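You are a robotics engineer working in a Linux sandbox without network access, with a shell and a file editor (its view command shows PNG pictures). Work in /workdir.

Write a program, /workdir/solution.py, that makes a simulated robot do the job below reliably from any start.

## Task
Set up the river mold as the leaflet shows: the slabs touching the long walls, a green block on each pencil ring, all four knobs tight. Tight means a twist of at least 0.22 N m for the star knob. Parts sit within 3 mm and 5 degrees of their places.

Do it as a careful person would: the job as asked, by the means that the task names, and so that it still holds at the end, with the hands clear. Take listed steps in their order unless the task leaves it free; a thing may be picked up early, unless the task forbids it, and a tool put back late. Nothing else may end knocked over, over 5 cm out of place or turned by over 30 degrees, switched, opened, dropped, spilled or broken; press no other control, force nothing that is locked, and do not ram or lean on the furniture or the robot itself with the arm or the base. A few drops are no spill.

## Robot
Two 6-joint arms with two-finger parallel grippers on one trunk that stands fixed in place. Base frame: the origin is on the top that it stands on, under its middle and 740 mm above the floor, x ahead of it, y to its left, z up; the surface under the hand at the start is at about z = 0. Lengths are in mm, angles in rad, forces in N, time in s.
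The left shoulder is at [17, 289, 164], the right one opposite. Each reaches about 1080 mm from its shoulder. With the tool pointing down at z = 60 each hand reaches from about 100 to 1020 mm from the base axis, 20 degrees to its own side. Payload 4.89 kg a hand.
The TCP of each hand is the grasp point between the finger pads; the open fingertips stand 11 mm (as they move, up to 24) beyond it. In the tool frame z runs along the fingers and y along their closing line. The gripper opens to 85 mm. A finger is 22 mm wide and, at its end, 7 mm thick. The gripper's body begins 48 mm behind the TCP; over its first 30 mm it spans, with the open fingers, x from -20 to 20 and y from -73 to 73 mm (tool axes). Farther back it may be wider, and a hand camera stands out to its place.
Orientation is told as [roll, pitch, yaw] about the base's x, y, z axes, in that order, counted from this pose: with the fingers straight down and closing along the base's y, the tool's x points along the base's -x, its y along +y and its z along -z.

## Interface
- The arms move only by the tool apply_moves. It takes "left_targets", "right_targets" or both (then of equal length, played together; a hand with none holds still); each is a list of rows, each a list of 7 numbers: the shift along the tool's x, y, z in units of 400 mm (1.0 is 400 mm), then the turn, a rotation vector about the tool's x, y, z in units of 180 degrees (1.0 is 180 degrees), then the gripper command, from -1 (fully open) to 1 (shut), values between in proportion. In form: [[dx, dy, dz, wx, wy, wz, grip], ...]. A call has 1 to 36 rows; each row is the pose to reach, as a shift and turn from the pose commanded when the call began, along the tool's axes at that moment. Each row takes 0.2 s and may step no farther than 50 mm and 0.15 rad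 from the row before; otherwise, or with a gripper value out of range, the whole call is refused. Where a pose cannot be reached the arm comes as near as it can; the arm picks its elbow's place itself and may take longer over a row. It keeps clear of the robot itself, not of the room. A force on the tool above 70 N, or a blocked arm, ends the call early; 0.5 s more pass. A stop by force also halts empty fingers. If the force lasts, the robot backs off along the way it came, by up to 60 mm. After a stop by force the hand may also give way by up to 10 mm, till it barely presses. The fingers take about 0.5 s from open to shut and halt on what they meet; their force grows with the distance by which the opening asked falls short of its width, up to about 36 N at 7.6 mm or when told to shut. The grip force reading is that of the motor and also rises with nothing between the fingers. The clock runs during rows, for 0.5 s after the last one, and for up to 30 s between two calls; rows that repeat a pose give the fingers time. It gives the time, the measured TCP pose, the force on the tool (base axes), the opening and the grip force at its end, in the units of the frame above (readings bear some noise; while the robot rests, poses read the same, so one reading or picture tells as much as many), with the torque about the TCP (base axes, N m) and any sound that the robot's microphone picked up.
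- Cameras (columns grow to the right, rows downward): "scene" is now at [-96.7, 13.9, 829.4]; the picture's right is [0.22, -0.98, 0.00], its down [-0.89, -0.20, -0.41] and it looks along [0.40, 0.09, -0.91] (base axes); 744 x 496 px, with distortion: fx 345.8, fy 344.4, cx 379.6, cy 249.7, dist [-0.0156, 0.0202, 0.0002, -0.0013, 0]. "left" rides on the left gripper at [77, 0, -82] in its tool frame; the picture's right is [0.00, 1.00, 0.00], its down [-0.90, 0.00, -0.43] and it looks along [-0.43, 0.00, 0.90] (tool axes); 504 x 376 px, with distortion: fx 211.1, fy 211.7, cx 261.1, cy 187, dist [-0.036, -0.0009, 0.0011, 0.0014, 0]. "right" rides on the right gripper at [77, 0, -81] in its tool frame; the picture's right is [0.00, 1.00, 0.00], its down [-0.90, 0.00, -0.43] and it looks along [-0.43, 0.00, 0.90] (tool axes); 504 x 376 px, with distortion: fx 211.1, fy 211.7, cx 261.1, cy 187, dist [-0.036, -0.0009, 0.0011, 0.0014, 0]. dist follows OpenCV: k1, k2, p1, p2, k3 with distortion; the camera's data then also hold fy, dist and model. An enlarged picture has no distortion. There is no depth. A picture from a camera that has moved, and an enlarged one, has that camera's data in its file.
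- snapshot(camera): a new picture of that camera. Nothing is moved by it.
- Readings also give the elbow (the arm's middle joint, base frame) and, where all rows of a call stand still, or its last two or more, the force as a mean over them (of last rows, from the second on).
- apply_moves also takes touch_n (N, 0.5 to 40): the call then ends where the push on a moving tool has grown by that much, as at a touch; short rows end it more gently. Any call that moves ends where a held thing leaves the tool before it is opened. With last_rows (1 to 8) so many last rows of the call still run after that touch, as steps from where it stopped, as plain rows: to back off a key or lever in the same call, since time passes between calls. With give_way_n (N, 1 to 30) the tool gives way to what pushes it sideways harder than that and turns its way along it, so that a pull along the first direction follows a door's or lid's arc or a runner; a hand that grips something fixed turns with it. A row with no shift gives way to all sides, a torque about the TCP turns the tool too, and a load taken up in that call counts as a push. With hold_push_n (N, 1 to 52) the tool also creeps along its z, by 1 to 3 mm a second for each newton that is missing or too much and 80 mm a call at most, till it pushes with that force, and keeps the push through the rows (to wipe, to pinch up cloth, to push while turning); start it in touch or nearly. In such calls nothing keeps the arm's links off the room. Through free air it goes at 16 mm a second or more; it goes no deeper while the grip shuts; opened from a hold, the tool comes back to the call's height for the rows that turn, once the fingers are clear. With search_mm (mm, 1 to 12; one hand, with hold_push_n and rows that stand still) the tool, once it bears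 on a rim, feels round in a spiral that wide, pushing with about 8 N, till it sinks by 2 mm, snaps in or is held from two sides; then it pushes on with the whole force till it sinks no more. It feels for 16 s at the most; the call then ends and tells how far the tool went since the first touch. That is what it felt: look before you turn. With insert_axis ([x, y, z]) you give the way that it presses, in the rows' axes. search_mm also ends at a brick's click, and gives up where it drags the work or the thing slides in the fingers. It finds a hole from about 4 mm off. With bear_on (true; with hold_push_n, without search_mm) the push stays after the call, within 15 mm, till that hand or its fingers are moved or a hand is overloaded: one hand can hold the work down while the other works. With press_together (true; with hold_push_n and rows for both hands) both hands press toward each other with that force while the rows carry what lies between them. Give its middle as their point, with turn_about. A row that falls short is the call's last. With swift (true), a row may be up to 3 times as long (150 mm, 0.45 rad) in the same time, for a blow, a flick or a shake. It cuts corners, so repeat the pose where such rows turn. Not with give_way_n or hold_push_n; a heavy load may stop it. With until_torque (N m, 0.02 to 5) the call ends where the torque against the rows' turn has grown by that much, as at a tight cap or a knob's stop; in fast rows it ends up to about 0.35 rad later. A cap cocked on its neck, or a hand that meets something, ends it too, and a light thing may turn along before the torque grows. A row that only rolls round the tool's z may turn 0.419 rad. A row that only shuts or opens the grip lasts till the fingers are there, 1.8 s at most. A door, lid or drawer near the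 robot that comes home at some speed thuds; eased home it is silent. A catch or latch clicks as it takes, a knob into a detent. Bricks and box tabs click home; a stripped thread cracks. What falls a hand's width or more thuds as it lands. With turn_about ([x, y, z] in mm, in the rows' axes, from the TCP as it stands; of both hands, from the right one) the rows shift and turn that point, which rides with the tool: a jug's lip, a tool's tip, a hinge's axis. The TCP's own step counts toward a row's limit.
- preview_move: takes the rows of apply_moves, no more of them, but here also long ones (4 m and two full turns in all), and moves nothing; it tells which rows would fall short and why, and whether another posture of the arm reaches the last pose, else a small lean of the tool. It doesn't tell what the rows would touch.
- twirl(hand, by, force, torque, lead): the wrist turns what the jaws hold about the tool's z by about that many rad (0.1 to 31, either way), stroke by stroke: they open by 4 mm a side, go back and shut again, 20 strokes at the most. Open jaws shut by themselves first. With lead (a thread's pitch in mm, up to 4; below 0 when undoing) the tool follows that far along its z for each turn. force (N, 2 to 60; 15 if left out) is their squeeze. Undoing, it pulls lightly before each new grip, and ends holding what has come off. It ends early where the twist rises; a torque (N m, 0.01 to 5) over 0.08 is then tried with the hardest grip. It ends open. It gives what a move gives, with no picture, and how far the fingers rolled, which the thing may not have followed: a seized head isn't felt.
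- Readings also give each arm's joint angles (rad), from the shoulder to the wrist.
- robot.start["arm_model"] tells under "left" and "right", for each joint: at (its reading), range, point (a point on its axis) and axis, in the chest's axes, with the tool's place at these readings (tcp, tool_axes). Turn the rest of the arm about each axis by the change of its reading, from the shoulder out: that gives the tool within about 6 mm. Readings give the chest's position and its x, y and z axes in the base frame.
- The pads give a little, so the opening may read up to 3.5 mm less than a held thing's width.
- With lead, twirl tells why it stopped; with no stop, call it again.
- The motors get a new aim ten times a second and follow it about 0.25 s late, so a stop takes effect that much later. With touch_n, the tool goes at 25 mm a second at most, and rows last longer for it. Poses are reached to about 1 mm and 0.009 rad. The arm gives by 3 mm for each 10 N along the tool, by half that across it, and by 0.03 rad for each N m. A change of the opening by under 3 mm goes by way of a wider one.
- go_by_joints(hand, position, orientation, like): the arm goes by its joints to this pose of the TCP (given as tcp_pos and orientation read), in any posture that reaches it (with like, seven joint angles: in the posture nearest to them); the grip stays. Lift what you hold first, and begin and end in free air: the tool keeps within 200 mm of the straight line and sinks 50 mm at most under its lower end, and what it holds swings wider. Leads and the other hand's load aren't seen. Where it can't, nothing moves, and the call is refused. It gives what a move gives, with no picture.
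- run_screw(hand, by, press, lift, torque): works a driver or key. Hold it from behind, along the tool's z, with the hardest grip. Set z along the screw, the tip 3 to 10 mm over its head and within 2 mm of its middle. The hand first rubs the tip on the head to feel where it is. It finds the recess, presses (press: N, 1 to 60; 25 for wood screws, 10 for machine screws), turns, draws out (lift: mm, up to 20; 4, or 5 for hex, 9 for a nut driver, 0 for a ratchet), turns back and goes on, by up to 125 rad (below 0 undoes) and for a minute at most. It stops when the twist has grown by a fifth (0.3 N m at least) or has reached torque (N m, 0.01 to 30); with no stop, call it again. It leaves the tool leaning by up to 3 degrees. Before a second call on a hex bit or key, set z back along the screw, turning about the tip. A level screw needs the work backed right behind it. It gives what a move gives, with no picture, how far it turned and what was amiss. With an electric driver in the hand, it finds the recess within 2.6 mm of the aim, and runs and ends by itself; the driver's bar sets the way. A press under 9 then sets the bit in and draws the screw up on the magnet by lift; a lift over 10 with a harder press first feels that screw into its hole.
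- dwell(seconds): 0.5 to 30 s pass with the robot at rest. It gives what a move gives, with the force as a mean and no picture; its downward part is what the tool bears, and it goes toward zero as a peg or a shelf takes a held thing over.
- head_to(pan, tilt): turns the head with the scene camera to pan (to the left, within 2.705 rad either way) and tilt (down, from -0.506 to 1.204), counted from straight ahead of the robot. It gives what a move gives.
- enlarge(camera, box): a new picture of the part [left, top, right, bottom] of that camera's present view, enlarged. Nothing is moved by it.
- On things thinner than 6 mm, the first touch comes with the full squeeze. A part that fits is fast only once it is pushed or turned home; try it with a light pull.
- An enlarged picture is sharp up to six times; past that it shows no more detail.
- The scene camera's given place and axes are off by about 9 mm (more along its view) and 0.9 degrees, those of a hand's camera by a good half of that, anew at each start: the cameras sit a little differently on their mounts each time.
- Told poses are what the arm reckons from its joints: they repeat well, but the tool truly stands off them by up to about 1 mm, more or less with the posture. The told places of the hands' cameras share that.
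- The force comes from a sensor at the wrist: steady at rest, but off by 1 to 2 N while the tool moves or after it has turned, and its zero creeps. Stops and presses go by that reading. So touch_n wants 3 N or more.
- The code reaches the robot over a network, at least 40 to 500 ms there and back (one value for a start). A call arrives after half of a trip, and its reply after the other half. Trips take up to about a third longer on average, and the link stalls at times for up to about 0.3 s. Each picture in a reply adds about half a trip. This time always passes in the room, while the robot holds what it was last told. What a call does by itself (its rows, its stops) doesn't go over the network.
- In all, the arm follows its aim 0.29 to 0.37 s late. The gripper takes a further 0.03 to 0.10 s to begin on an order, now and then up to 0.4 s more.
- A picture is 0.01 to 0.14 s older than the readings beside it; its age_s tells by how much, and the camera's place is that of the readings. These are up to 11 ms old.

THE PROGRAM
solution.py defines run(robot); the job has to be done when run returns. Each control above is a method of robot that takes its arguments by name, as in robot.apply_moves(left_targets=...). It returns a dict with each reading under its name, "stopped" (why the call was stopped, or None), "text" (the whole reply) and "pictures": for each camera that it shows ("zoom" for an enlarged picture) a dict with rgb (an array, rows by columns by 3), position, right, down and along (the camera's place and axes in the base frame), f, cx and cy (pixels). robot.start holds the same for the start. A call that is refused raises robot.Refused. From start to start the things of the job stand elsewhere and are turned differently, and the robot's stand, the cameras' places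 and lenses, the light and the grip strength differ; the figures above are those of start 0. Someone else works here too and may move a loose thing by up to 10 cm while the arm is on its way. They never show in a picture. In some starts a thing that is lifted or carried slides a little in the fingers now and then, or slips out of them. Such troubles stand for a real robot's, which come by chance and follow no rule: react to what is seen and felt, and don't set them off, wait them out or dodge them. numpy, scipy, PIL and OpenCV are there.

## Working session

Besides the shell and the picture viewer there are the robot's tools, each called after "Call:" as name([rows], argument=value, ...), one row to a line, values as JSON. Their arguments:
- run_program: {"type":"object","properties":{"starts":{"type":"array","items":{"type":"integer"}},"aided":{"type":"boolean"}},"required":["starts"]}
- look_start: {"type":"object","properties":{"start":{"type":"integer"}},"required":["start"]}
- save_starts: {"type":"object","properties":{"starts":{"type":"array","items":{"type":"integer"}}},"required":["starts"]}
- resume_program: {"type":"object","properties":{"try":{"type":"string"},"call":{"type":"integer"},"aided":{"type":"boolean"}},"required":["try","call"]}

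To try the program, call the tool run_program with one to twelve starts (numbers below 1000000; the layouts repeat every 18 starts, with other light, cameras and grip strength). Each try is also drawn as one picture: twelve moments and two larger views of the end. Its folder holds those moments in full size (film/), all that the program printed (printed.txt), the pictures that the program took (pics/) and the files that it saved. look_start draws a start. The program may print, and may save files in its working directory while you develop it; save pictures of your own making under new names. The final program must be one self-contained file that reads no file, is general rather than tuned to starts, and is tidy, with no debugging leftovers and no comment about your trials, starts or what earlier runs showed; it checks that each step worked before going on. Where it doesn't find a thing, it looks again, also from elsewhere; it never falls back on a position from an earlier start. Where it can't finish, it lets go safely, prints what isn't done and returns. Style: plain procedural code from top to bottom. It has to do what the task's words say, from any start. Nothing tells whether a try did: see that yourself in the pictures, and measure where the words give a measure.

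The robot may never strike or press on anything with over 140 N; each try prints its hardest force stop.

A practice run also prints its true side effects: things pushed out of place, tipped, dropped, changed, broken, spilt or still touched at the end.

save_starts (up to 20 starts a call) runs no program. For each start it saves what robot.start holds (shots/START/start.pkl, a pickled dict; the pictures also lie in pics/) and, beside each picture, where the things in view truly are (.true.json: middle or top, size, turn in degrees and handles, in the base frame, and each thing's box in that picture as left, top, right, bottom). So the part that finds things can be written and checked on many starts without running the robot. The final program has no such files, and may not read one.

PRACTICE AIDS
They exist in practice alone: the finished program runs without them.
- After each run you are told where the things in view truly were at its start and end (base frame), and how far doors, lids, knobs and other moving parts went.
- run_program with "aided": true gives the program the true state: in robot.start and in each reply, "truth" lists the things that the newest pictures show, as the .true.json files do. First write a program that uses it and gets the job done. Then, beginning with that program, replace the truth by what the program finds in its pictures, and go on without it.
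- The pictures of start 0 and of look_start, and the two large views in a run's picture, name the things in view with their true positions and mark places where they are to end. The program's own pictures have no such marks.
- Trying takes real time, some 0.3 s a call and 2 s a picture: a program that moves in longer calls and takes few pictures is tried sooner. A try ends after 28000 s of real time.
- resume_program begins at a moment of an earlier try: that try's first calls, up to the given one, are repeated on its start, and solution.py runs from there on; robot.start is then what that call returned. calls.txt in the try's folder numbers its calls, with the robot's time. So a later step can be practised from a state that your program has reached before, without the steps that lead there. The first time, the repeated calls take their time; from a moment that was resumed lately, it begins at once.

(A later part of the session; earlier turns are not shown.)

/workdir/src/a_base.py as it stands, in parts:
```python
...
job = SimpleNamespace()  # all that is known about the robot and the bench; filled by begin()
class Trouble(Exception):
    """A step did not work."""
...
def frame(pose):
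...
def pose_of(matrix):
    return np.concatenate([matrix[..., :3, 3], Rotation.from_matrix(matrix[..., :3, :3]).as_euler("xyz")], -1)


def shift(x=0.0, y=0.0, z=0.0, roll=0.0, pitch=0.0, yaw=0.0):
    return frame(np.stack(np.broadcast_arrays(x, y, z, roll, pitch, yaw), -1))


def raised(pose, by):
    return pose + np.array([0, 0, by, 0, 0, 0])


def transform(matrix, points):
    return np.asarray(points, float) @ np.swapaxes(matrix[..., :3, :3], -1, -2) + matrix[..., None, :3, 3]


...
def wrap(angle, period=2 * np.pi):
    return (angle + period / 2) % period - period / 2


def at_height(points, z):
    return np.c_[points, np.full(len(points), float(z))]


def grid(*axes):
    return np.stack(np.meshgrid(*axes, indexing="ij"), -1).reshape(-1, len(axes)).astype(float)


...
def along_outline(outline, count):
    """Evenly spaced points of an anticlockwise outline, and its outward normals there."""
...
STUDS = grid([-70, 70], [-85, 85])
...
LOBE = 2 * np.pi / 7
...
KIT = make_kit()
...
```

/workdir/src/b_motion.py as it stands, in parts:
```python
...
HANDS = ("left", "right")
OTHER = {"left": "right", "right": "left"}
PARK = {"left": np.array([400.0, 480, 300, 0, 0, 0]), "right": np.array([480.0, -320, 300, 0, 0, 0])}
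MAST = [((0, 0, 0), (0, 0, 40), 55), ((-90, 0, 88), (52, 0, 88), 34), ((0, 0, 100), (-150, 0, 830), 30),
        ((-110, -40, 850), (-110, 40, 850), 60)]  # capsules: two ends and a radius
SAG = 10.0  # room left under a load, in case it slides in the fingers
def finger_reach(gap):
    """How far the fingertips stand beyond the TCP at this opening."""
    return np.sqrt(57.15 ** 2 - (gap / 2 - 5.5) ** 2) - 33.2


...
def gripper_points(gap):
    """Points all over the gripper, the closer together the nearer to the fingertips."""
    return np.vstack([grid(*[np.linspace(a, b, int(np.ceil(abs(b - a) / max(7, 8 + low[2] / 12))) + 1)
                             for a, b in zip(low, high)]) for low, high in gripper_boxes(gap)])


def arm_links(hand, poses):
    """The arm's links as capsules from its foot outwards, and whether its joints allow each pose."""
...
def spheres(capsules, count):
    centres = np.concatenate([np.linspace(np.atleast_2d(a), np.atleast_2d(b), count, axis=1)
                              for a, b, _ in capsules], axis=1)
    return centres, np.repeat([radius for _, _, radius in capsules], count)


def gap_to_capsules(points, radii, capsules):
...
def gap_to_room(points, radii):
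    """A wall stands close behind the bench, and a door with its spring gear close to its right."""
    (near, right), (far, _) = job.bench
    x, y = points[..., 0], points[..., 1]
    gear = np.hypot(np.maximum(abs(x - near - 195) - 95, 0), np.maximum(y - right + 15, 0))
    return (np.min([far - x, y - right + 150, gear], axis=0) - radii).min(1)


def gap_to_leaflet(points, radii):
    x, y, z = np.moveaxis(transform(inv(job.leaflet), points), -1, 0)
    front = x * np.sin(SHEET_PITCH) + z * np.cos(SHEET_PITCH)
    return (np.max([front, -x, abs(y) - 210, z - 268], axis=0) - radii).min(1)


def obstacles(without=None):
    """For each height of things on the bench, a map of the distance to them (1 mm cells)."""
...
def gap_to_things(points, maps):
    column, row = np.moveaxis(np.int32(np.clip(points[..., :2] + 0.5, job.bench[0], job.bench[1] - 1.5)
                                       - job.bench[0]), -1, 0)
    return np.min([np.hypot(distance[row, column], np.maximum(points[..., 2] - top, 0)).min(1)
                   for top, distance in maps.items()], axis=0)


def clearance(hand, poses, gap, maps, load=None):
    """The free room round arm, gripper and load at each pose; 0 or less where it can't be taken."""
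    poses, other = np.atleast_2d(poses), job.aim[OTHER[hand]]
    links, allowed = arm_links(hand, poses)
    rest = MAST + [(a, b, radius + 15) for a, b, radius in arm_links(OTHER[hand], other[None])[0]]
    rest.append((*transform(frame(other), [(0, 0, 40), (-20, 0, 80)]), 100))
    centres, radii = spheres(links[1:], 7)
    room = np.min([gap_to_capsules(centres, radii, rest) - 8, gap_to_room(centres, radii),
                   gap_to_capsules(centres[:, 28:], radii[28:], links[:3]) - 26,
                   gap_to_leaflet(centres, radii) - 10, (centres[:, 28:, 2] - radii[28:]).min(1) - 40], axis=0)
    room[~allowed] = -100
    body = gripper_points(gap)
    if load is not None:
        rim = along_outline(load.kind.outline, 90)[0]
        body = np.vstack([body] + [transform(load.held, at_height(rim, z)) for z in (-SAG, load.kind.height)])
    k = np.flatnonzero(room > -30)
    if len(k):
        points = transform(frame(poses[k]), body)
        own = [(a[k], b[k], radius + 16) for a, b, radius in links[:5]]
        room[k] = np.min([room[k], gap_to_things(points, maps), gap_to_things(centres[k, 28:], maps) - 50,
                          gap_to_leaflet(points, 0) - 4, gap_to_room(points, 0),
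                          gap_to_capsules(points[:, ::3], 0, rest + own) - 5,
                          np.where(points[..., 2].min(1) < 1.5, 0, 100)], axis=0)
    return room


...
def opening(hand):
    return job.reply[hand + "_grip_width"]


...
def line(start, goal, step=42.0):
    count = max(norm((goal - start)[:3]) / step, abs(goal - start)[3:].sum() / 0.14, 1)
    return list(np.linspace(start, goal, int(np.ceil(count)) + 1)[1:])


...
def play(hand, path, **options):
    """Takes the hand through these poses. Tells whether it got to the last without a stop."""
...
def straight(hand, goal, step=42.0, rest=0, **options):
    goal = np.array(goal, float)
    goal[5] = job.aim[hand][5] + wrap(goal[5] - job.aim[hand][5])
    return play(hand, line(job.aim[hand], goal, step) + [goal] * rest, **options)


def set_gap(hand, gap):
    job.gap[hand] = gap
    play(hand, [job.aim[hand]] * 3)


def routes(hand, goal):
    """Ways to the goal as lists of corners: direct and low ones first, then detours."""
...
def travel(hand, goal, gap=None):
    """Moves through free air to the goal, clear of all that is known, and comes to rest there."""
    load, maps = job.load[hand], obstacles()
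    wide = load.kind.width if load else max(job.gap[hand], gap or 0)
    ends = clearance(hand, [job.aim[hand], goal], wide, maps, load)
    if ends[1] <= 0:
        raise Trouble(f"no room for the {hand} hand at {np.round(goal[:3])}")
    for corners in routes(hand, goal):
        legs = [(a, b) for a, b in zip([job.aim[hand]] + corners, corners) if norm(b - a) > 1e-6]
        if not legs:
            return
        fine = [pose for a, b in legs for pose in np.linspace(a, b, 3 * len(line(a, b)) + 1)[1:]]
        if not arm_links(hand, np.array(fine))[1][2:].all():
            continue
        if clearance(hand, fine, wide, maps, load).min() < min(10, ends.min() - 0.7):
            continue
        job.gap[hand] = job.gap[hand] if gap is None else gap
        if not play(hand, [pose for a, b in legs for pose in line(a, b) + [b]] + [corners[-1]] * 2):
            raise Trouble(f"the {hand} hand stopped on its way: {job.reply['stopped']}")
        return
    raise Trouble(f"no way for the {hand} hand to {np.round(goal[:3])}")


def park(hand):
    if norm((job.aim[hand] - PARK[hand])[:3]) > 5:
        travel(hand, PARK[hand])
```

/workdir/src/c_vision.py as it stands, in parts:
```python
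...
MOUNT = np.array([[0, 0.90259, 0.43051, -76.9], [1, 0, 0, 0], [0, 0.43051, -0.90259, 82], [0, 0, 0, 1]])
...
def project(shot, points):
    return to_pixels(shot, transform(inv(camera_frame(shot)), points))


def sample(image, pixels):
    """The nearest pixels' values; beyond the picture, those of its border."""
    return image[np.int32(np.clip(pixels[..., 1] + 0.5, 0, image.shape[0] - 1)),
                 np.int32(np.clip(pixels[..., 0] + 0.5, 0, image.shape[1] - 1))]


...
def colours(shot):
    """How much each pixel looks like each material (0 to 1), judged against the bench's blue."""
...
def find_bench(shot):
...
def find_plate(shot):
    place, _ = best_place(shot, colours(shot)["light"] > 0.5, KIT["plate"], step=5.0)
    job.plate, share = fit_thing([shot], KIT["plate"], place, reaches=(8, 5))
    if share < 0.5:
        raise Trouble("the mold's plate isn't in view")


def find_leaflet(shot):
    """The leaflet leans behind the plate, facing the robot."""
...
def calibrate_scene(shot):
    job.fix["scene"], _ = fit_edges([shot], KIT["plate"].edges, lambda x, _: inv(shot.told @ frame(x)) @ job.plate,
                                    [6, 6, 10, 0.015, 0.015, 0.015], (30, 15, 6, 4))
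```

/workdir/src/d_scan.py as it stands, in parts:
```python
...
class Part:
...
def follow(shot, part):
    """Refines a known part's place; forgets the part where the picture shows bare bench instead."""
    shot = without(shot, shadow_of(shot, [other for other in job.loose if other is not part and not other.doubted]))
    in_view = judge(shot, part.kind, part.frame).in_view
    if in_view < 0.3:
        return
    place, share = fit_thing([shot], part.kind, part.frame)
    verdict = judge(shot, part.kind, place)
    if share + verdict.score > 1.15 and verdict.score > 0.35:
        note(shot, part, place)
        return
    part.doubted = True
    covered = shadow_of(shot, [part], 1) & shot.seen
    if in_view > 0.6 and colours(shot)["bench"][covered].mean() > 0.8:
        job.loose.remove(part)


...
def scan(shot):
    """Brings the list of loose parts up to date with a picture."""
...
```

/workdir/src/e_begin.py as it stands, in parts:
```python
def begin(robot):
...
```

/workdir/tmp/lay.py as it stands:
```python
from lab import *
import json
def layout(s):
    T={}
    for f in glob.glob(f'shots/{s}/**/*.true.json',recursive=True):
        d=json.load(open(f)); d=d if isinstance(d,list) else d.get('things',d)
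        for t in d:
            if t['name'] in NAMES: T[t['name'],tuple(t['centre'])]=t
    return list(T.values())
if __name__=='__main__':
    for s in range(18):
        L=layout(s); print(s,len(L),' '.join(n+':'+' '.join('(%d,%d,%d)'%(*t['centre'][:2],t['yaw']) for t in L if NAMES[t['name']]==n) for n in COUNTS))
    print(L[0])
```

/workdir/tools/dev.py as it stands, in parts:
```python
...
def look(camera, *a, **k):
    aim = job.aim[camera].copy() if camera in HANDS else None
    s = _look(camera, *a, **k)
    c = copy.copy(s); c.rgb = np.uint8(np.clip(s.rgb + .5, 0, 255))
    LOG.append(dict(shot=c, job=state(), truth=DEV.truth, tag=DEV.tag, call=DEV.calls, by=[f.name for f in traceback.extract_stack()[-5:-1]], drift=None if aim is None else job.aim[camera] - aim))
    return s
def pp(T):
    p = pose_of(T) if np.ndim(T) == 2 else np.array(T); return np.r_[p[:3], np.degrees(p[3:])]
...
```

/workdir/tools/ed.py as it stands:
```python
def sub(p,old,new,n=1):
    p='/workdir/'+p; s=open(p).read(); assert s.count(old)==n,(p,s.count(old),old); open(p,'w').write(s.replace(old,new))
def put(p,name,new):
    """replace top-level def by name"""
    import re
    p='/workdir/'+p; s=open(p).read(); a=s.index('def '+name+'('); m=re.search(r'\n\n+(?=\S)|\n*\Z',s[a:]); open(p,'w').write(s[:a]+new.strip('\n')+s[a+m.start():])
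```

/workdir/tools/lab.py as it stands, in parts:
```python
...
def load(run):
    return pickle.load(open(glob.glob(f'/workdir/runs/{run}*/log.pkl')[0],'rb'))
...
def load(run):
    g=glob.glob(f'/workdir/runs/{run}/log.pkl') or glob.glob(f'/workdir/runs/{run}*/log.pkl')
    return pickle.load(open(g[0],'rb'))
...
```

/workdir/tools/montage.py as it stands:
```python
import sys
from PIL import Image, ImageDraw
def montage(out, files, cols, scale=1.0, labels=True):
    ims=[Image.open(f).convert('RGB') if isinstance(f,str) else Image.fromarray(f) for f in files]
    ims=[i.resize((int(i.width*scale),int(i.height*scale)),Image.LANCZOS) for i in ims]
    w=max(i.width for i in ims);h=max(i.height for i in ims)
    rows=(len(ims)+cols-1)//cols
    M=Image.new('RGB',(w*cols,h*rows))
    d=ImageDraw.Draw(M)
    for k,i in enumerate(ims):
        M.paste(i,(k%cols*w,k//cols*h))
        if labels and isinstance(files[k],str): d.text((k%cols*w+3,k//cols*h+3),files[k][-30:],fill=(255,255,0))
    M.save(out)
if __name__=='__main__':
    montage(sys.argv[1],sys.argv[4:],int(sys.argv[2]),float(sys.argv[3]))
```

```bash
cd /workdir && ./py - <<'E'
from ed import *
sub('src/d_scan.py','''colours(shot)["bench"][covered].mean() > 0.8:''','''colours(shot)["bench"][covered].sum() > 0.8 * covered.sum():''')
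sub('src/b_motion.py','''def clearance(hand, poses, gap, maps, load=None):
    """The free room round arm, gripper and load at each pose; 0 or less where it can't be taken."""
    poses, other = np.atleast_2d(poses), job.aim[OTHER[hand]]
''','''def clearance(hand, poses, gap, maps, load=None, stance=PARK):
    """The free room round arm, gripper and load at each pose; 0 or less where it can't be taken.
    stance tells where the other hand is."""
    poses, other = np.atleast_2d(poses), stance[OTHER[hand]]
''')
sub('src/b_motion.py','wide, maps, load)','wide, maps, load, job.aim)',2)
E
cat >> src/d_scan.py <<'E'
def viewpoint(hand, spot, distance, yaw):
    """A pose from which the hand's camera sees the spot, as steeply and as near to yaw as may be,
    and how unhandy it is."""
    turn, slant, more = grid(np.arange(-6, 6) * np.pi / 6, [-0.3, 0, 0.35, 0.7, 1.0], [0, -40, 60]).T
    hands = shift(*spot, pitch=slant, yaw=yaw + turn) @ shift(77 - 0.35 * (distance + more), 0, distance + more - 82)
    poses = pose_of(hands)
    sight = np.linspace(np.tile(spot, (len(poses), 1)), (hands @ MOUNT)[:, :3, 3], 12, axis=1)
    in_the_way = MAST + arm_links(hand, poses)[0][:5] + arm_links(OTHER[hand], PARK[OTHER[hand]][None])[0]
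    good = (clearance(hand, poses, 85, obstacles()) > 10) & (gap_to_capsules(sight, 0, in_the_way) > 25)
    costs = np.where(good & (poses[:, 2] > 75), 3 * abs(slant) + abs(turn) + abs(more) / 50, np.inf)
    return poses[np.argmin(costs)], costs.min()


def view(spot, distance, yaw, hands=HANDS):
    """A close picture of a spot, or None where no hand's camera gets there."""
    near = "left" if spot[1] > job.plate[1, 3] + 120 else "right"
    options = {hand: viewpoint(hand, spot, distance, yaw) for hand in hands}
    hand = min(hands, key=lambda hand: options[hand][1] + 4 * (hand != near))
    if options[hand][1] == np.inf:
        return None
    park(OTHER[hand])
    travel(hand, options[hand][0], 85)
    shot = look(hand)
    scan(shot)
    return shot


def search(kinds):
    """Looks closely wherever the bench hasn't been seen bare, until all parts of these kinds are known."""
    axes = [np.arange(low + 25, high - 25, 5) for low, high in job.bench.T]
    cells = at_height(grid(*axes), 0)
    feet = [(base * (1, 1, 0), base, 100) for base in job.base.values()] + [((0, 0, 0), (-60, 0, 0), 65)]
    for yaw in (0, 1.5, -1.5):
        for hand in HANDS:
            park(hand)
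        shot = look("scene")
        scan(shot)
        unknown = (gap_to_leaflet(cells[:, None], 10) > 0) & (gap_to_capsules(cells[:, None], 0, feet) > 0)
        for _ in range(10):
            if not any(map(missing, kinds)):
                return
            if shot:
                unknown &= sample(colours(shot)["bench"] * shot.seen, project(shot, cells)) < 0.5
            blind = unknown & (gap_to_things(cells[:, None], obstacles()) > 14)
            shares = cv2.GaussianBlur(np.float32(blind).reshape(len(axes[0]), -1), (0, 0), 4).ravel()
            if shares.max() < 0.15:
                break
            spot = cells[np.argmax(shares)]
            unknown &= norm(cells - spot, axis=1) > 70
            shot = view(spot, 260, yaw)


E
cat > src/f_pick.py <<'E'
# ---------------------------------------------------------------- picking up

PAD = 11.0  # from a finger's tip and sides to the middle of what it holds
PLAY = 10.0  # how much wider than a part the fingers open


def grips(kind):
    """The hand's frames with which a part can be held, in the part's frame, and how unhandy each is."""
    turns = np.arange(0, 6.2, LOBE) if kind.name == "knob" else np.arange(0, 3.1, 0.26) if kind.round else [0]
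    offsets = [0] if kind.round or kind.name == "slab" else [0, -15, 15, -30, 30]
    pitches = np.arange(-3, 8 if kind.round else 6) * 0.15
    turn, flip, offset, pitch = grid(turns, [0, np.pi], offsets, pitches).T
    z = np.maximum(kind.height - kind.bite + PAD, PAD * (np.cos(pitch) + abs(np.sin(pitch))) + 3)
    frames = (shift(yaw=turn) @ shift(kind.grip[0] + offset, kind.grip[1], z, 0, pitch, flip)
              @ shift(z=finger_reach(kind.width) - PAD))
    return frames, 6 * abs(pitch) + abs(offset) / 10


def backed_off(poses, height):
    """Poses drawn back along the fingers until they are that much higher."""
    up = frame(poses)[..., :3, 2]
    return raised(poses, 12) + np.concatenate([up * (height - 12) / up[..., 2:], 0 * up], -1)


def turned(kind, place):
    """The frames in which a part fills this place alike."""
    step = 0.13 if kind.round else 2 * np.pi if kind.name == "long wall" else kind.period
    return place @ shift(yaw=np.arange(0, 6.2, step))


def placing_pose(hand, part, grip, place, maps):
    """The handiest pose that puts a part at this place and lets go of it, or None."""
    poses = pose_of(turned(part.kind, place) @ grip)
    room = np.min([clearance(hand, raised(poses, up), part.kind.width + 6, maps) for up in (0, 50, 100)], axis=0)
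    best = np.argmax(np.minimum(room, 6) - abs(poses[:, 5]) - 100 * (room < 1))
    return poses[best] if room[best] >= 1 else None


def choose_grip(parts, target, hands=HANDS):
    """The handiest of the parts, with the hand and the grip that take it up and to its target."""
    options = []
    for part in parts:
        (frames, costs), maps, gap = grips(part.kind), obstacles(part), part.kind.width + PLAY
        poses = pose_of(part.frame @ frames)
        near = "left" if part.frame[1, 3] > job.plate[1, 3] + 120 else "right"
        for hand in hands:
            room = clearance(hand, poses, gap, maps)
            k = np.flatnonzero(room > 2)
            if len(k):
                room[k] = np.min([room[k]] + [clearance(hand, backed_off(poses[k], part.kind.bite + up), gap, maps) - 2
                                              for up in (12, 40)], axis=0)
            twist = abs(wrap(poses[:, 5] - job.aim[hand][5])) if len(hands) == 1 else abs(poses[:, 5])
            total = costs + 4 * (hand != near) + 0.5 * twist - 0.4 * np.minimum(room, 9)
            options += [(total[k], part, hand, frames[k], maps) for k in np.flatnonzero(room > 2)]
    for _, part, hand, grip, maps in sorted(options, key=lambda option: option[0])[:60]:
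        if target is None or placing_pose(hand, part, grip, job.plate_for[hand] @ target, maps) is not None:
            return part, hand, grip
    return None


def expect(part, shot):
    if shot and part.seen_in != shot.number:
        if part in job.loose:
            job.loose.remove(part)
        raise Trouble(f"the {part.kind.name} isn't where it was")


def pick_up(part, hand, grip, target):
    kind = part.kind
    park(OTHER[hand])
    spot, yaw = (part.frame @ kind.middle)[:3, 3], pose_of(part.frame @ grip)[5]
    part.sharpness = 0.0
    expect(part, view(spot, 190 + kind.length / 5, yaw, [hand]))
    if kind.name == "long wall" and part.grooves < 0.2:
        raise Trouble("the long wall's grooves can't be made out")
    choice = choose_grip([part], target, [hand])
    if choice is None:
        raise Trouble(f"no room to grip the {kind.name}")
    grip = choice[2]
    travel(hand, backed_off(pose_of(part.frame @ grip), kind.bite + 12), kind.width + PLAY)
    for _ in range(3):
        shot = look(hand)
        scan(shot)
        expect(part, shot)
        pose = pose_of(part.frame @ grip)
        above = backed_off(pose, kind.bite + 12)
        if norm((above - job.aim[hand])[:3]) < 1.5:
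            break
        straight(hand, above, rest=2)
    straight(hand, raised(pose, 12), 5, touch_n=8) and straight(hand, pose, 5, rest=2, touch_n=8)
    if job.aim[hand][2] > pose[2] + 3:
        straight(hand, above)
        raise Trouble(f"the fingers met something beside the {kind.name}")
    set_gap(hand, 0)
    if abs(opening(hand) - kind.width) > 3:
        width = opening(hand)
        set_gap(hand, kind.width + PLAY)
        straight(hand, above)
        raise Trouble(f"the fingers shut to {width} mm, not on the {kind.name}")
    look(hand)
    miss = pose_of(inv(frame(job.aim[hand])) @ frame(pose)) * (1, 0, 1, 0, 1, 0)  # the fingers undo the rest
    part.held, job.load[hand] = frame(miss) @ inv(grip), part
    job.loose.remove(part)
    if not play(hand, line(job.aim[hand], near_turn(hand, raised(pose, 12)), 12) + line(near_turn(hand, raised(pose, 12)), near_turn(hand, above), 20)):
        raise Trouble(f"lifting the {kind.name} stopped: {job.reply['stopped']}")


def near_turn(hand, pose):
    return np.r_[pose[:5], job.aim[hand][5] + wrap(pose[5] - job.aim[hand][5])]


E
cat > tmp/t7.py <<'E'
# offline grasp planning over all layouts
from lab import *
from lay import layout
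L=load('010_start1')
def targets():
    T=[('long wall',shift(0,85*s,18,yaw=np.pi*(s<0))) for s in (-1,1)]+[('short wall',shift(136*s,0,18,yaw=np.pi/2)) for s in (-1,1)]
    T+=[('slab',shift(0,22*s,18,yaw=np.pi*(s<0))) for s in (-1,1)]+[('block',shift(x,y*53/85,38)) for x,y in STUDS]
    T+=[('bar',shift(70*s,0,62,yaw=np.pi/2)) for s in (-1,1)]+[('knob',shift(x,y,83)) for x,y in STUDS]
    return T
class Fake:
    def __init__(s,d): s.start=d
    def snapshot(s,camera): return s.start
def fplay(hand,path,**k):
    job.aim[hand]=path[-1].copy(); job.rows+=len(path); return True
S.play=fplay
for s in map(int,sys.argv[1:]):
    d=pickle.load(open(f'shots/{s}/start.pkl','rb')); begin(Fake(d)); shot=look('scene'); find_bench(shot); find_plate(shot)
    job.plate=shift(368,91-50*(s==14),yaw=np.pi/2); calibrate_scene(shot); find_bench(shot); find_leaflet(shot)
    job.plate_for=dict.fromkeys(HANDS,job.plate); job.aim={h:PARK[h].copy() for h in HANDS}; job.rows=0
    job.loose=[Part(p.kind,p.frame@shift(yaw=-np.pi/2*p.kind.round)) for p in map(from_truth,layout(s))]
    t=time.time(); out=[]
    for name,T in targets():
        parts=[p for p in job.loose if p.kind.name==name]
        fin=job.plate@T@shift(y=21.5*(name=='slab'))
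        if not parts: job.placed.append(Part(KIT[name],fin)); continue
        c=choose_grip(parts,T)
        if c is None:
            c=choose_grip(parts,None); out.append(('NOPLACE' if c else 'NOGRIP',name,[pp(p.frame)[:2] for p in parts])); job.loose.remove(parts[0]); job.placed.append(Part(KIT[name],fin)); continue
        p,h,g=c; P=pose_of(p.frame@g); G=pp(g)
        if abs(G[4])>1 or h!=('left' if name in('long wall','slab') else 'right') or (abs(G[0])>10 and name!='slab'): out.append((name,h,P[:2].round(),'pitch',round(G[4]),'yaw',round(np.degrees(P[5])),round(G[0])))
        try:
            park(OTHER[h]); v,cost=viewpoint(h,(p.frame@p.kind.middle)[:3,3],190+p.kind.length/5,P[5])
            if cost>4: out.append(('view',name,cost))
            if cost<99: travel(h,v,85)
            travel(h,backed_off(P,p.kind.bite+12),p.kind.width+10)
            job.loose.remove(p); p.held=inv(g); job.load[h]=p
            Q=placing_pose(h,p,g,job.plate@T,obstacles()); travel(h,raised(Q,{'long wall':76,'short wall':44,'slab':44,'block':24,'bar':32,'knob':11}[name]+22))
        except Trouble as e:
            out.append(('TROUBLE',name,str(e))); job.aim[h]=PARK[h].copy()
            if p in job.loose: job.loose.remove(p)
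        job.load[h]=None; p.frame=fin; job.placed.append(p)
    print(s,round(time.time()-t),job.rows,*out,sep='\n   ' if out else ' ',flush=True)
E
./build.sh tools/collect.py tools/dev.py; export OMP_NUM_THREADS=1 OPENBLAS_NUM_THREADS=1; (./py tmp/t7.py 0 1 2 3 4 5 6 7 8 > tmp/o1 2>&1 &  ./py tmp/t7.py 9 10 11 12 13 14 15 16 17 > tmp/o2 2>&1; wait); cat tmp/o1 tmp/o2 | sed "s/array//g; s/'//g" | tr -d '\n' | sed 's/)\([0-9]\)/)\n\1/g'
```

```text
0   20   590   (short wall, right, ([225., -90.]), pitch, -9, yaw, 88, 2)   (NOGRIP, slab, [([390., 302.])])   (block, right, ([  63., -173.]), pitch, 9, yaw, 22, -2)   (block, right, ([149., -71.]), pitch, 9, yaw, 31, 0)   (knob, right, ([ 421., -416.]), pitch, 9, yaw, 23, 0)   (knob, right, ([ 257., -344.]), pitch, 17, yaw, 7, 3)
1   22   591   (short wall, right, ([203., -64.]), pitch, 9, yaw, 57, 2)   (TROUBLE, short wall, no way for the right hand to [370. 227. 132.])   (block, right, ([224., 178.]), pitch, 9, yaw, -4, -2)   (bar, right, ([ 465., -439.]), pitch, 17, yaw, 4, 34)   (knob, right, ([ 290., -357.]), pitch, 9, yaw, 27, -1)   (knob, right, ([ 562., -182.]), pitch, -9, yaw, 35, 0)   (knob, right, ([ 180., -269.]), pitch, 17, yaw, 71, 0)   (knob, right, ([  89., -123.]), pitch, 26, yaw, -25, -2)
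2   19   601   (NOGRIP, slab, [([159., 273.])])   (knob, right, ([183., -93.]), pitch, 9, yaw, 45, 0)   (knob, right, ([ 152., -223.]), pitch, 9, yaw, 74, 0)   (knob, right, ([ 401., -435.]), pitch, 17, yaw, 42, 3)
3   17   606   (slab, left, ([302., 393.]), pitch, 9, yaw, 8, 27)   (block, right, ([ 115., -143.]), pitch, 9, yaw, -20, 0)   (block, right, ([ 252., -411.]), pitch, 17, yaw, 42, 3)   (bar, right, ([ 201., -317.]), pitch, 43, yaw, -6, -23)   (knob, right, ([ 403., -407.]), pitch, 9, yaw, 33, 1)
4   19   528   (short wall, right, ([ 468., -409.]), pitch, 9, yaw, -9, -2)   (TROUBLE, slab, no way for the left hand to [338. 119. 113.])   (block, right, ([ 609., -202.]), pitch, -9, yaw, 41, -1)   (knob, right, ([ 102., -170.]), pitch, 9, yaw, 12, -2)
5   21   525   (TROUBLE, slab, no way for the left hand to [398.  63. 113.])   (knob, right, ([ 233., -245.]), pitch, 9, yaw, -8, 2)   (knob, right, ([ 421., -415.]), pitch, 9, yaw, 36, 0)   (knob, right, ([ 223., -311.]), pitch, 17, yaw, 33, 0)   (knob, right, ([ 339., -437.]), pitch, 26, yaw, 26, -5)
6   17   555   (short wall, right, ([488., -96.]), pitch, 0, yaw, 5, 15)   (block, right, ([116.,  10.]), pitch, 26, yaw, -7, -5)   (knob, right, ([ 270., -388.]), pitch, 17, yaw, 37, 3)
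7   20   542   (short wall, right, ([166., -91.]), pitch, -17, yaw, 87, -4)   (knob, right, ([  69., -176.]), pitch, 9, yaw, 28, -1)   (knob, right, ([ 245., -390.]), pitch, 17, yaw, 29, 3)   (knob, right, ([  64., -283.]), pitch, 52, yaw, 65, 6)
8   22   590   (slab, left, ([271., 316.]), pitch, 9, yaw, 4, 29)   (TROUBLE, slab, no way for the left hand to [338. 120. 113.])   (block, right, ([ 230., -257.]), pitch, 9, yaw, -4, 1)   (block, right, ([ 230., -321.]), pitch, 17, yaw, 34, 3)   (block, right, ([ 224., -445.]), pitch, 43, yaw, 37, -8)   (knob, right, ([211., -79.]), pitch, 9, yaw, -6, -1)   (knob, right, ([ 131., -178.]), pitch, 9, yaw, -9, 1)
9   22   568   (short wall, right, ([ 370., -425.]), pitch, 26, yaw, 72, -6)   (block, right, ([  54., -273.]), pitch, -26, yaw, -103, -4)   (view, block, np.float64(5.770796326794897))   (TROUBLE, block, no way for the right hand to [ -83. -246.  117.])   (knob, right, ([ 480., -455.]), pitch, 17, yaw, 55, 3)
10   21   623   (block, right, ([534., -92.]), pitch, -9, yaw, 19, -2)   (block, right, ([ 245., -318.]), pitch, 9, yaw, 35, -2)   (block, right, ([ 311., -380.]), pitch, 9, yaw, 49, 1)   (block, right, ([ 143., -287.]), pitch, -26, yaw, -87, 0)   (knob, right, ([187., -87.]), pitch, 9, yaw, 16, -2)   (knob, right, ([  50., -219.]), pitch, -17, yaw, -152, 2)
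11   17   563   (block, right, ([ 241., -286.]), pitch, 9, yaw, 18, 0)   (block, right, ([ 105., -216.]), pitch, 17, yaw, 51, -1)   (knob, right, ([ 96., -31.]), pitch, 34, yaw, -1, 3)
12   18   563   (NOPLACE, slab, [([237., 313.])])   (block, right, ([ 263., -308.]), pitch, 9, yaw, 4, 0)   (block, right, ([ 174., -250.]), pitch, 17, yaw, 45, 4)   (bar, right, ([ 487., -404.]), pitch, 9, yaw, 18, -2)   (knob, right, ([  52., -133.]), pitch, 34, yaw, -7, -1)   (knob, right, ([ 256., -427.]), pitch, 34, yaw, 40, 2)   (knob, right, ([  25., -221.]), pitch, -26, yaw, -153, -5)   (TROUBLE, knob, no way for the right hand to [ -47. -181.   93.])
13   23   628   (short wall, right, ([ 475., -424.]), pitch, 9, yaw, -13, 2)   (block, right, ([144., -65.]), pitch, 9, yaw, 32, -2)   (knob, right, ([ 320., -426.]), pitch, 17, yaw, 71, -3)   (knob, right, ([  95., -259.]), pitch, -26, yaw, -93, -4)   (TROUBLE, knob, no way for the right hand to [278. 160. 144.])
14   17   557   (knob, right, ([ 263., -320.]), pitch, 9, yaw, 4, 2)   (knob, right, ([ 180., -196.]), pitch, 9, yaw, 10, 0)
15   16   534   (slab, left, ([305., 409.]), pitch, 9, yaw, -2, 29)   (slab, left, ([270., 309.]), pitch, 9, yaw, 0, 27)   (block, right, ([ 413., -392.]), pitch, 9, yaw, 7, -2)   (block, right, ([ 186., -270.]), pitch, 17, yaw, 54, -2)   (knob, right, ([ 175., -333.]), pitch, -26, yaw, -138, 2)
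16   18   637   (block, right, ([ 103., -212.]), pitch, -9, yaw, -124, -2)   (block, right, ([ 220., -291.]), pitch, 17, yaw, 25, -1)   (knob, right, ([ 245., -350.]), pitch, 17, yaw, 32, 1)   (knob, right, ([ 314., -411.]), pitch, 17, yaw, 66, 0)
17   21   615   (short wall, right, ([ 186., -126.]), pitch, -9, yaw, 89, -2)   (block, right, ([ 110., -241.]), pitch, 17, yaw, 83, -3)   (knob, right, ([ 212., -309.]), pitch, 17, yaw, 41, 0)
```

```bash
cd /workdir && cat >> tools/lab.py <<'E'
def why(hand,poses,gap,maps,load=None,stance=PARK):
    poses, other = np.atleast_2d(poses), stance[OTHER[hand]]
    links, allowed = arm_links(hand, poses)
    oth=[(a, b, radius + 15) for a, b, radius in arm_links(OTHER[hand], other[None])[0]]+[(*transform(frame(other), [(0, 0, 40), (-20, 0, 80)]), 100)]
    c,r = spheres(links[1:], 7); body=gripper_points(gap)
    if load is not None:
        rim = along_outline(load.kind.outline, 90)[0]
        body = np.vstack([body] + [transform(load.held, at_height(rim, z)) for z in (-SAG, load.kind.height)])
    P=transform(frame(poses),body)
    D=dict(allowed=allowed*200-100,armmast=gap_to_capsules(c,r,MAST)-8,armother=gap_to_capsules(c,r,oth)-8,armroom=gap_to_room(c,r),self=gap_to_capsules(c[:,28:],r[28:],links[:3])-26,armleaf=gap_to_leaflet(c,r)-10,low=(c[:,28:,2]-r[28:]).min(1)-40,
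      things=gap_to_things(P,maps),leaf=gap_to_leaflet(P,0)-4,room=gap_to_room(P,0),gmast=gap_to_capsules(P,0,MAST)-5,gother=gap_to_capsules(P,0,oth)-5,gown=gap_to_capsules(P,0,links[:5])-21)
    A=np.array(list(D.values())); return [(list(D)[k],round(float(v),1)) for k,v in zip(A.argmin(0),A.min(0))]
E
./py - <<'E'
from ed import *
sub('tmp/t7.py','''            c=choose_grip(parts,None); out''','''            p=parts[0]; F=grips(p.kind)[0]; P=pose_of(p.frame@F)
            if V:
              for h in HANDS:
                for q,a,b in zip(P,why(h,P,p.kind.width+10,obstacles(p)),why(h,backed_off(P,50),p.kind.width+10,obstacles(p))): print(h,pp(q),a,b)
            c=choose_grip(parts,None); out''')
sub('tmp/t7.py','''S.play=fplay''','''S.play=fplay
import os; V=os.environ.get('V')
_tr=travel
def travel(h,goal,gap=None):
    try: _tr(h,goal,gap)
    except Trouble:
        if V:
          print('from',pp(job.aim[h]),'to',pp(goal)); load=job.load[h]; wide=load.kind.width if load else max(job.gap[h], gap or 0)
          print(why(h,[job.aim[h],goal],wide,obstacles(),load))
          for corners in list(routes(h,goal))[:10]:
            legs = [(a, b) for a, b in zip([job.aim[h]] + corners, corners) if norm(b - a) > 1e-6]
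            fine = [pose for a, b in legs for pose in np.linspace(a, b, 3 * len(line(a, b)) + 1)[1:]]
            W=why(h,fine,wide,obstacles(),load); k=np.argmin([w[1] for w in W]); print('    ',W[k],pp(fine[k]))
        raise''')
E
export OMP_NUM_THREADS=1 OPENBLAS_NUM_THREADS=1 V=1; (./py tmp/t7.py 1 2 4 8 > tmp/o1 2>&1 &  ./py tmp/t7.py 9 12 13 > tmp/o2 2>&1; wait); cat tmp/o1 tmp/o2 | grep -v "^   (" | sed "s/array//g; s/'//g; s/  */ /g" | grep -v '^right' | awk '!/^ \(/ || ++n%5==1'
```

```text
from [204.7 -61.84 79.8 -0. 8.59 57. ] to [369.93 227. 131.8 0. 8.59 -0. ]
[(things, 8.9), (things, 12.0)]
 (things, 0.0) [223.06 -29.75 85.58 -0. 8.59 50.67]
 (allowed, -100.0) [294.56 95.25 108.08 -0. 8.59 221.79]
1
 24
 591
left [179.35 287.38 27.97 0. -25.78 17. ] (self, -101.1) (allowed, -100.0)
left [180.68 287.79 28.51 0. -17.19 17. ] (allowed, -100.0) (allowed, -100.0)
left [182.07 288.21 28.85 0. -8.59 17. ] (allowed, -100.0) (allowed, -100.0)
left [183.5 288.65 28.96 0. 0. 17. ] (allowed, -100.0) (gown, -67.2)
left [184.92 289.08 28.85 -0. 8.59 17. ] (allowed, -100.0) (gown, -58.9)
left [186.31 289.51 28.51 -0. 17.19 17. ] (gown, -46.5) (gown, -39.9)
left [187.64 289.91 27.97 0. 25.78 17. ] (gown, -36.1) (gown, -17.4)
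left [188.87 290.29 27.22 0. 34.38 17. ] (gown, -22.8) (gown, 7.3)
left [189.99 290.63 26.29 0. 42.97 17. ] (gown, -5.6) (things, 24.8)
left [ 187.64 289.91 27.97 0. -25.78 -163. ] (allowed, -100.0) (allowed, -100.0)
left [ 186.31 289.51 28.51 0. -17.19 -163. ] (allowed, -100.0) (allowed, -100.0)
left [ 184.92 289.08 28.85 0. -8.59 -163. ] (allowed, -100.0) (gown, -16.7)
left [ 183.5 288.65 28.96 0. 0. -163. ] (allowed, -100.0) (gown, -28.6)
left [ 182.07 288.21 28.85 0. 8.59 -163. ] (allowed, -100.0) (allowed, -100.0)
left [ 180.68 287.79 28.51 0. 17.19 -163. ] (allowed, -100.0) (allowed, -100.0)
left [ 179.35 287.38 27.97 0. 25.78 -163. ] (self, -101.1) (allowed, -100.0)
left [ 178.12 287. 27.22 0. 34.38 -163. ] (self, -118.9) (allowed, -100.0)
left [ 177.01 286.66 26.29 0. 42.97 -163. ] (self, -117.5) (allowed, -100.0)
2
 20
 601
from [320.21 314.21 52.96 0. 0. 5. ] to [338.2 119. 112.96 0. 0. 90. ]
[(things, 15.2), (things, 12.0)]
 (things, 0.0) [321.3 302.38 56.59 0. 0. 10.15]
 (allowed, -100.0) [ 333.06 174.77 95.81 0. 0. -191.43]
4
 22
 528
from [272.68 315.96 52.85 0. 8.59 4. ] to [338.2 120.49 112.85 0. 8.59 90. ]
[(gown, 15.0), (things, 12.0)]
 (things, 0.0) [284.59 280.42 63.76 0. 8.59 19.64]
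 (allowed, -100.0) [ 319.48 176.34 95.7 0. 8.59 -191.71]
8
 25
 590
from [421. 161. 113.15 0. 0. -1.86] to [ -82.86 -245.86 116.62 0. 57.3 166.69]
[(armroom, 34.9), (armroom, 11.0)]
 (armmast, -77.9) [ 50.35 -138.3 115.7 0. 42.15 122.13]
 (allowed, -100.0) [ 121.83 -80.57 115.21 0. 34.02 -115.53]
9
 24
 568
left [212.96 306.45 27.97 0. -25.78 177. ] (allowed, -100.0) (allowed, -100.0)
left [211.57 306.52 28.51 0. -17.19 177. ] (allowed, -100.0) (allowed, -100.0)
left [210.12 306.6 28.85 0. -8.59 177. ] (allowed, -100.0) (allowed, -100.0)
left [208.63 306.68 28.96 0. 0. 177. ] (allowed, -100.0) (gown, -16.3)
left [207.14 306.75 28.85 0. 8.59 177. ] (allowed, -100.0) (allowed, -100.0)
left [205.69 306.83 28.51 0. 17.19 177. ] (self, -108.6) (allowed, -100.0)
left [204.3 306.9 27.97 0. 25.78 177. ] (allowed, -100.0) (allowed, -100.0)
left [203.02 306.97 27.22 0. 34.38 177. ] (allowed, -100.0) (allowed, -100.0)
left [201.85 307.03 26.29 0. 42.97 177. ] (self, -105.4) (allowed, -100.0)
left [204.3 306.9 27.97 0. -25.78 -3. ] (allowed, -100.0) (allowed, -100.0)
left [205.69 306.83 28.51 0. -17.19 -3. ] (self, -108.6) (allowed, -100.0)
left [207.14 306.75 28.85 -0. -8.59 -3. ] (allowed, -100.0) (allowed, -100.0)
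left [208.63 306.68 28.96 0. 0. -3. ] (allowed, -100.0) (gown, -58.6)
left [210.12 306.6 28.85 0. 8.59 -3. ] (gown, -33.6) (gown, -33.0)
left [211.57 306.52 28.51 0. 17.19 -3. ] (gown, -14.0) (gown, -5.2)
left [212.96 306.45 27.97 0. 25.78 -3. ] (gown, 2.6) (gown, 23.3)
left [214.25 306.38 27.22 0. 34.38 -3. ] (gown, 21.7) (things, 28.7)
left [215.41 306.32 26.29 0. 42.97 -3. ] (things, 11.1) (things, 21.7)
from [459.54 160.19 143.84 -0. 34.38 0.8 ] to [ -46.64 -180.55 92.68 0. 40.11 147.29]
[(armroom, 33.1), (gown, 22.5)]
 (armmast, -75.0) [ 42.16 -120.77 101.65 -0. 39.1 121.59]
 (allowed, -100.0) [ 176.32 -30.46 115.21 -0. 37.58 -118.67]
12
 21
 563
from [ 95.81 -251.69 55.1 0. -25.78 -93.29] to [277.99 159.97 144.1 0. -25.78 1.51]
[(armroom, 22.9), (things, 16.0)]
 (armroom, -16.3) [ 121.11 -194.52 67.47 0. -25.78 -80.12]
 (allowed, -100.0) [ 117.24 -203.26 65.57 0. -25.78 -124.49]
13
 26
 628
```

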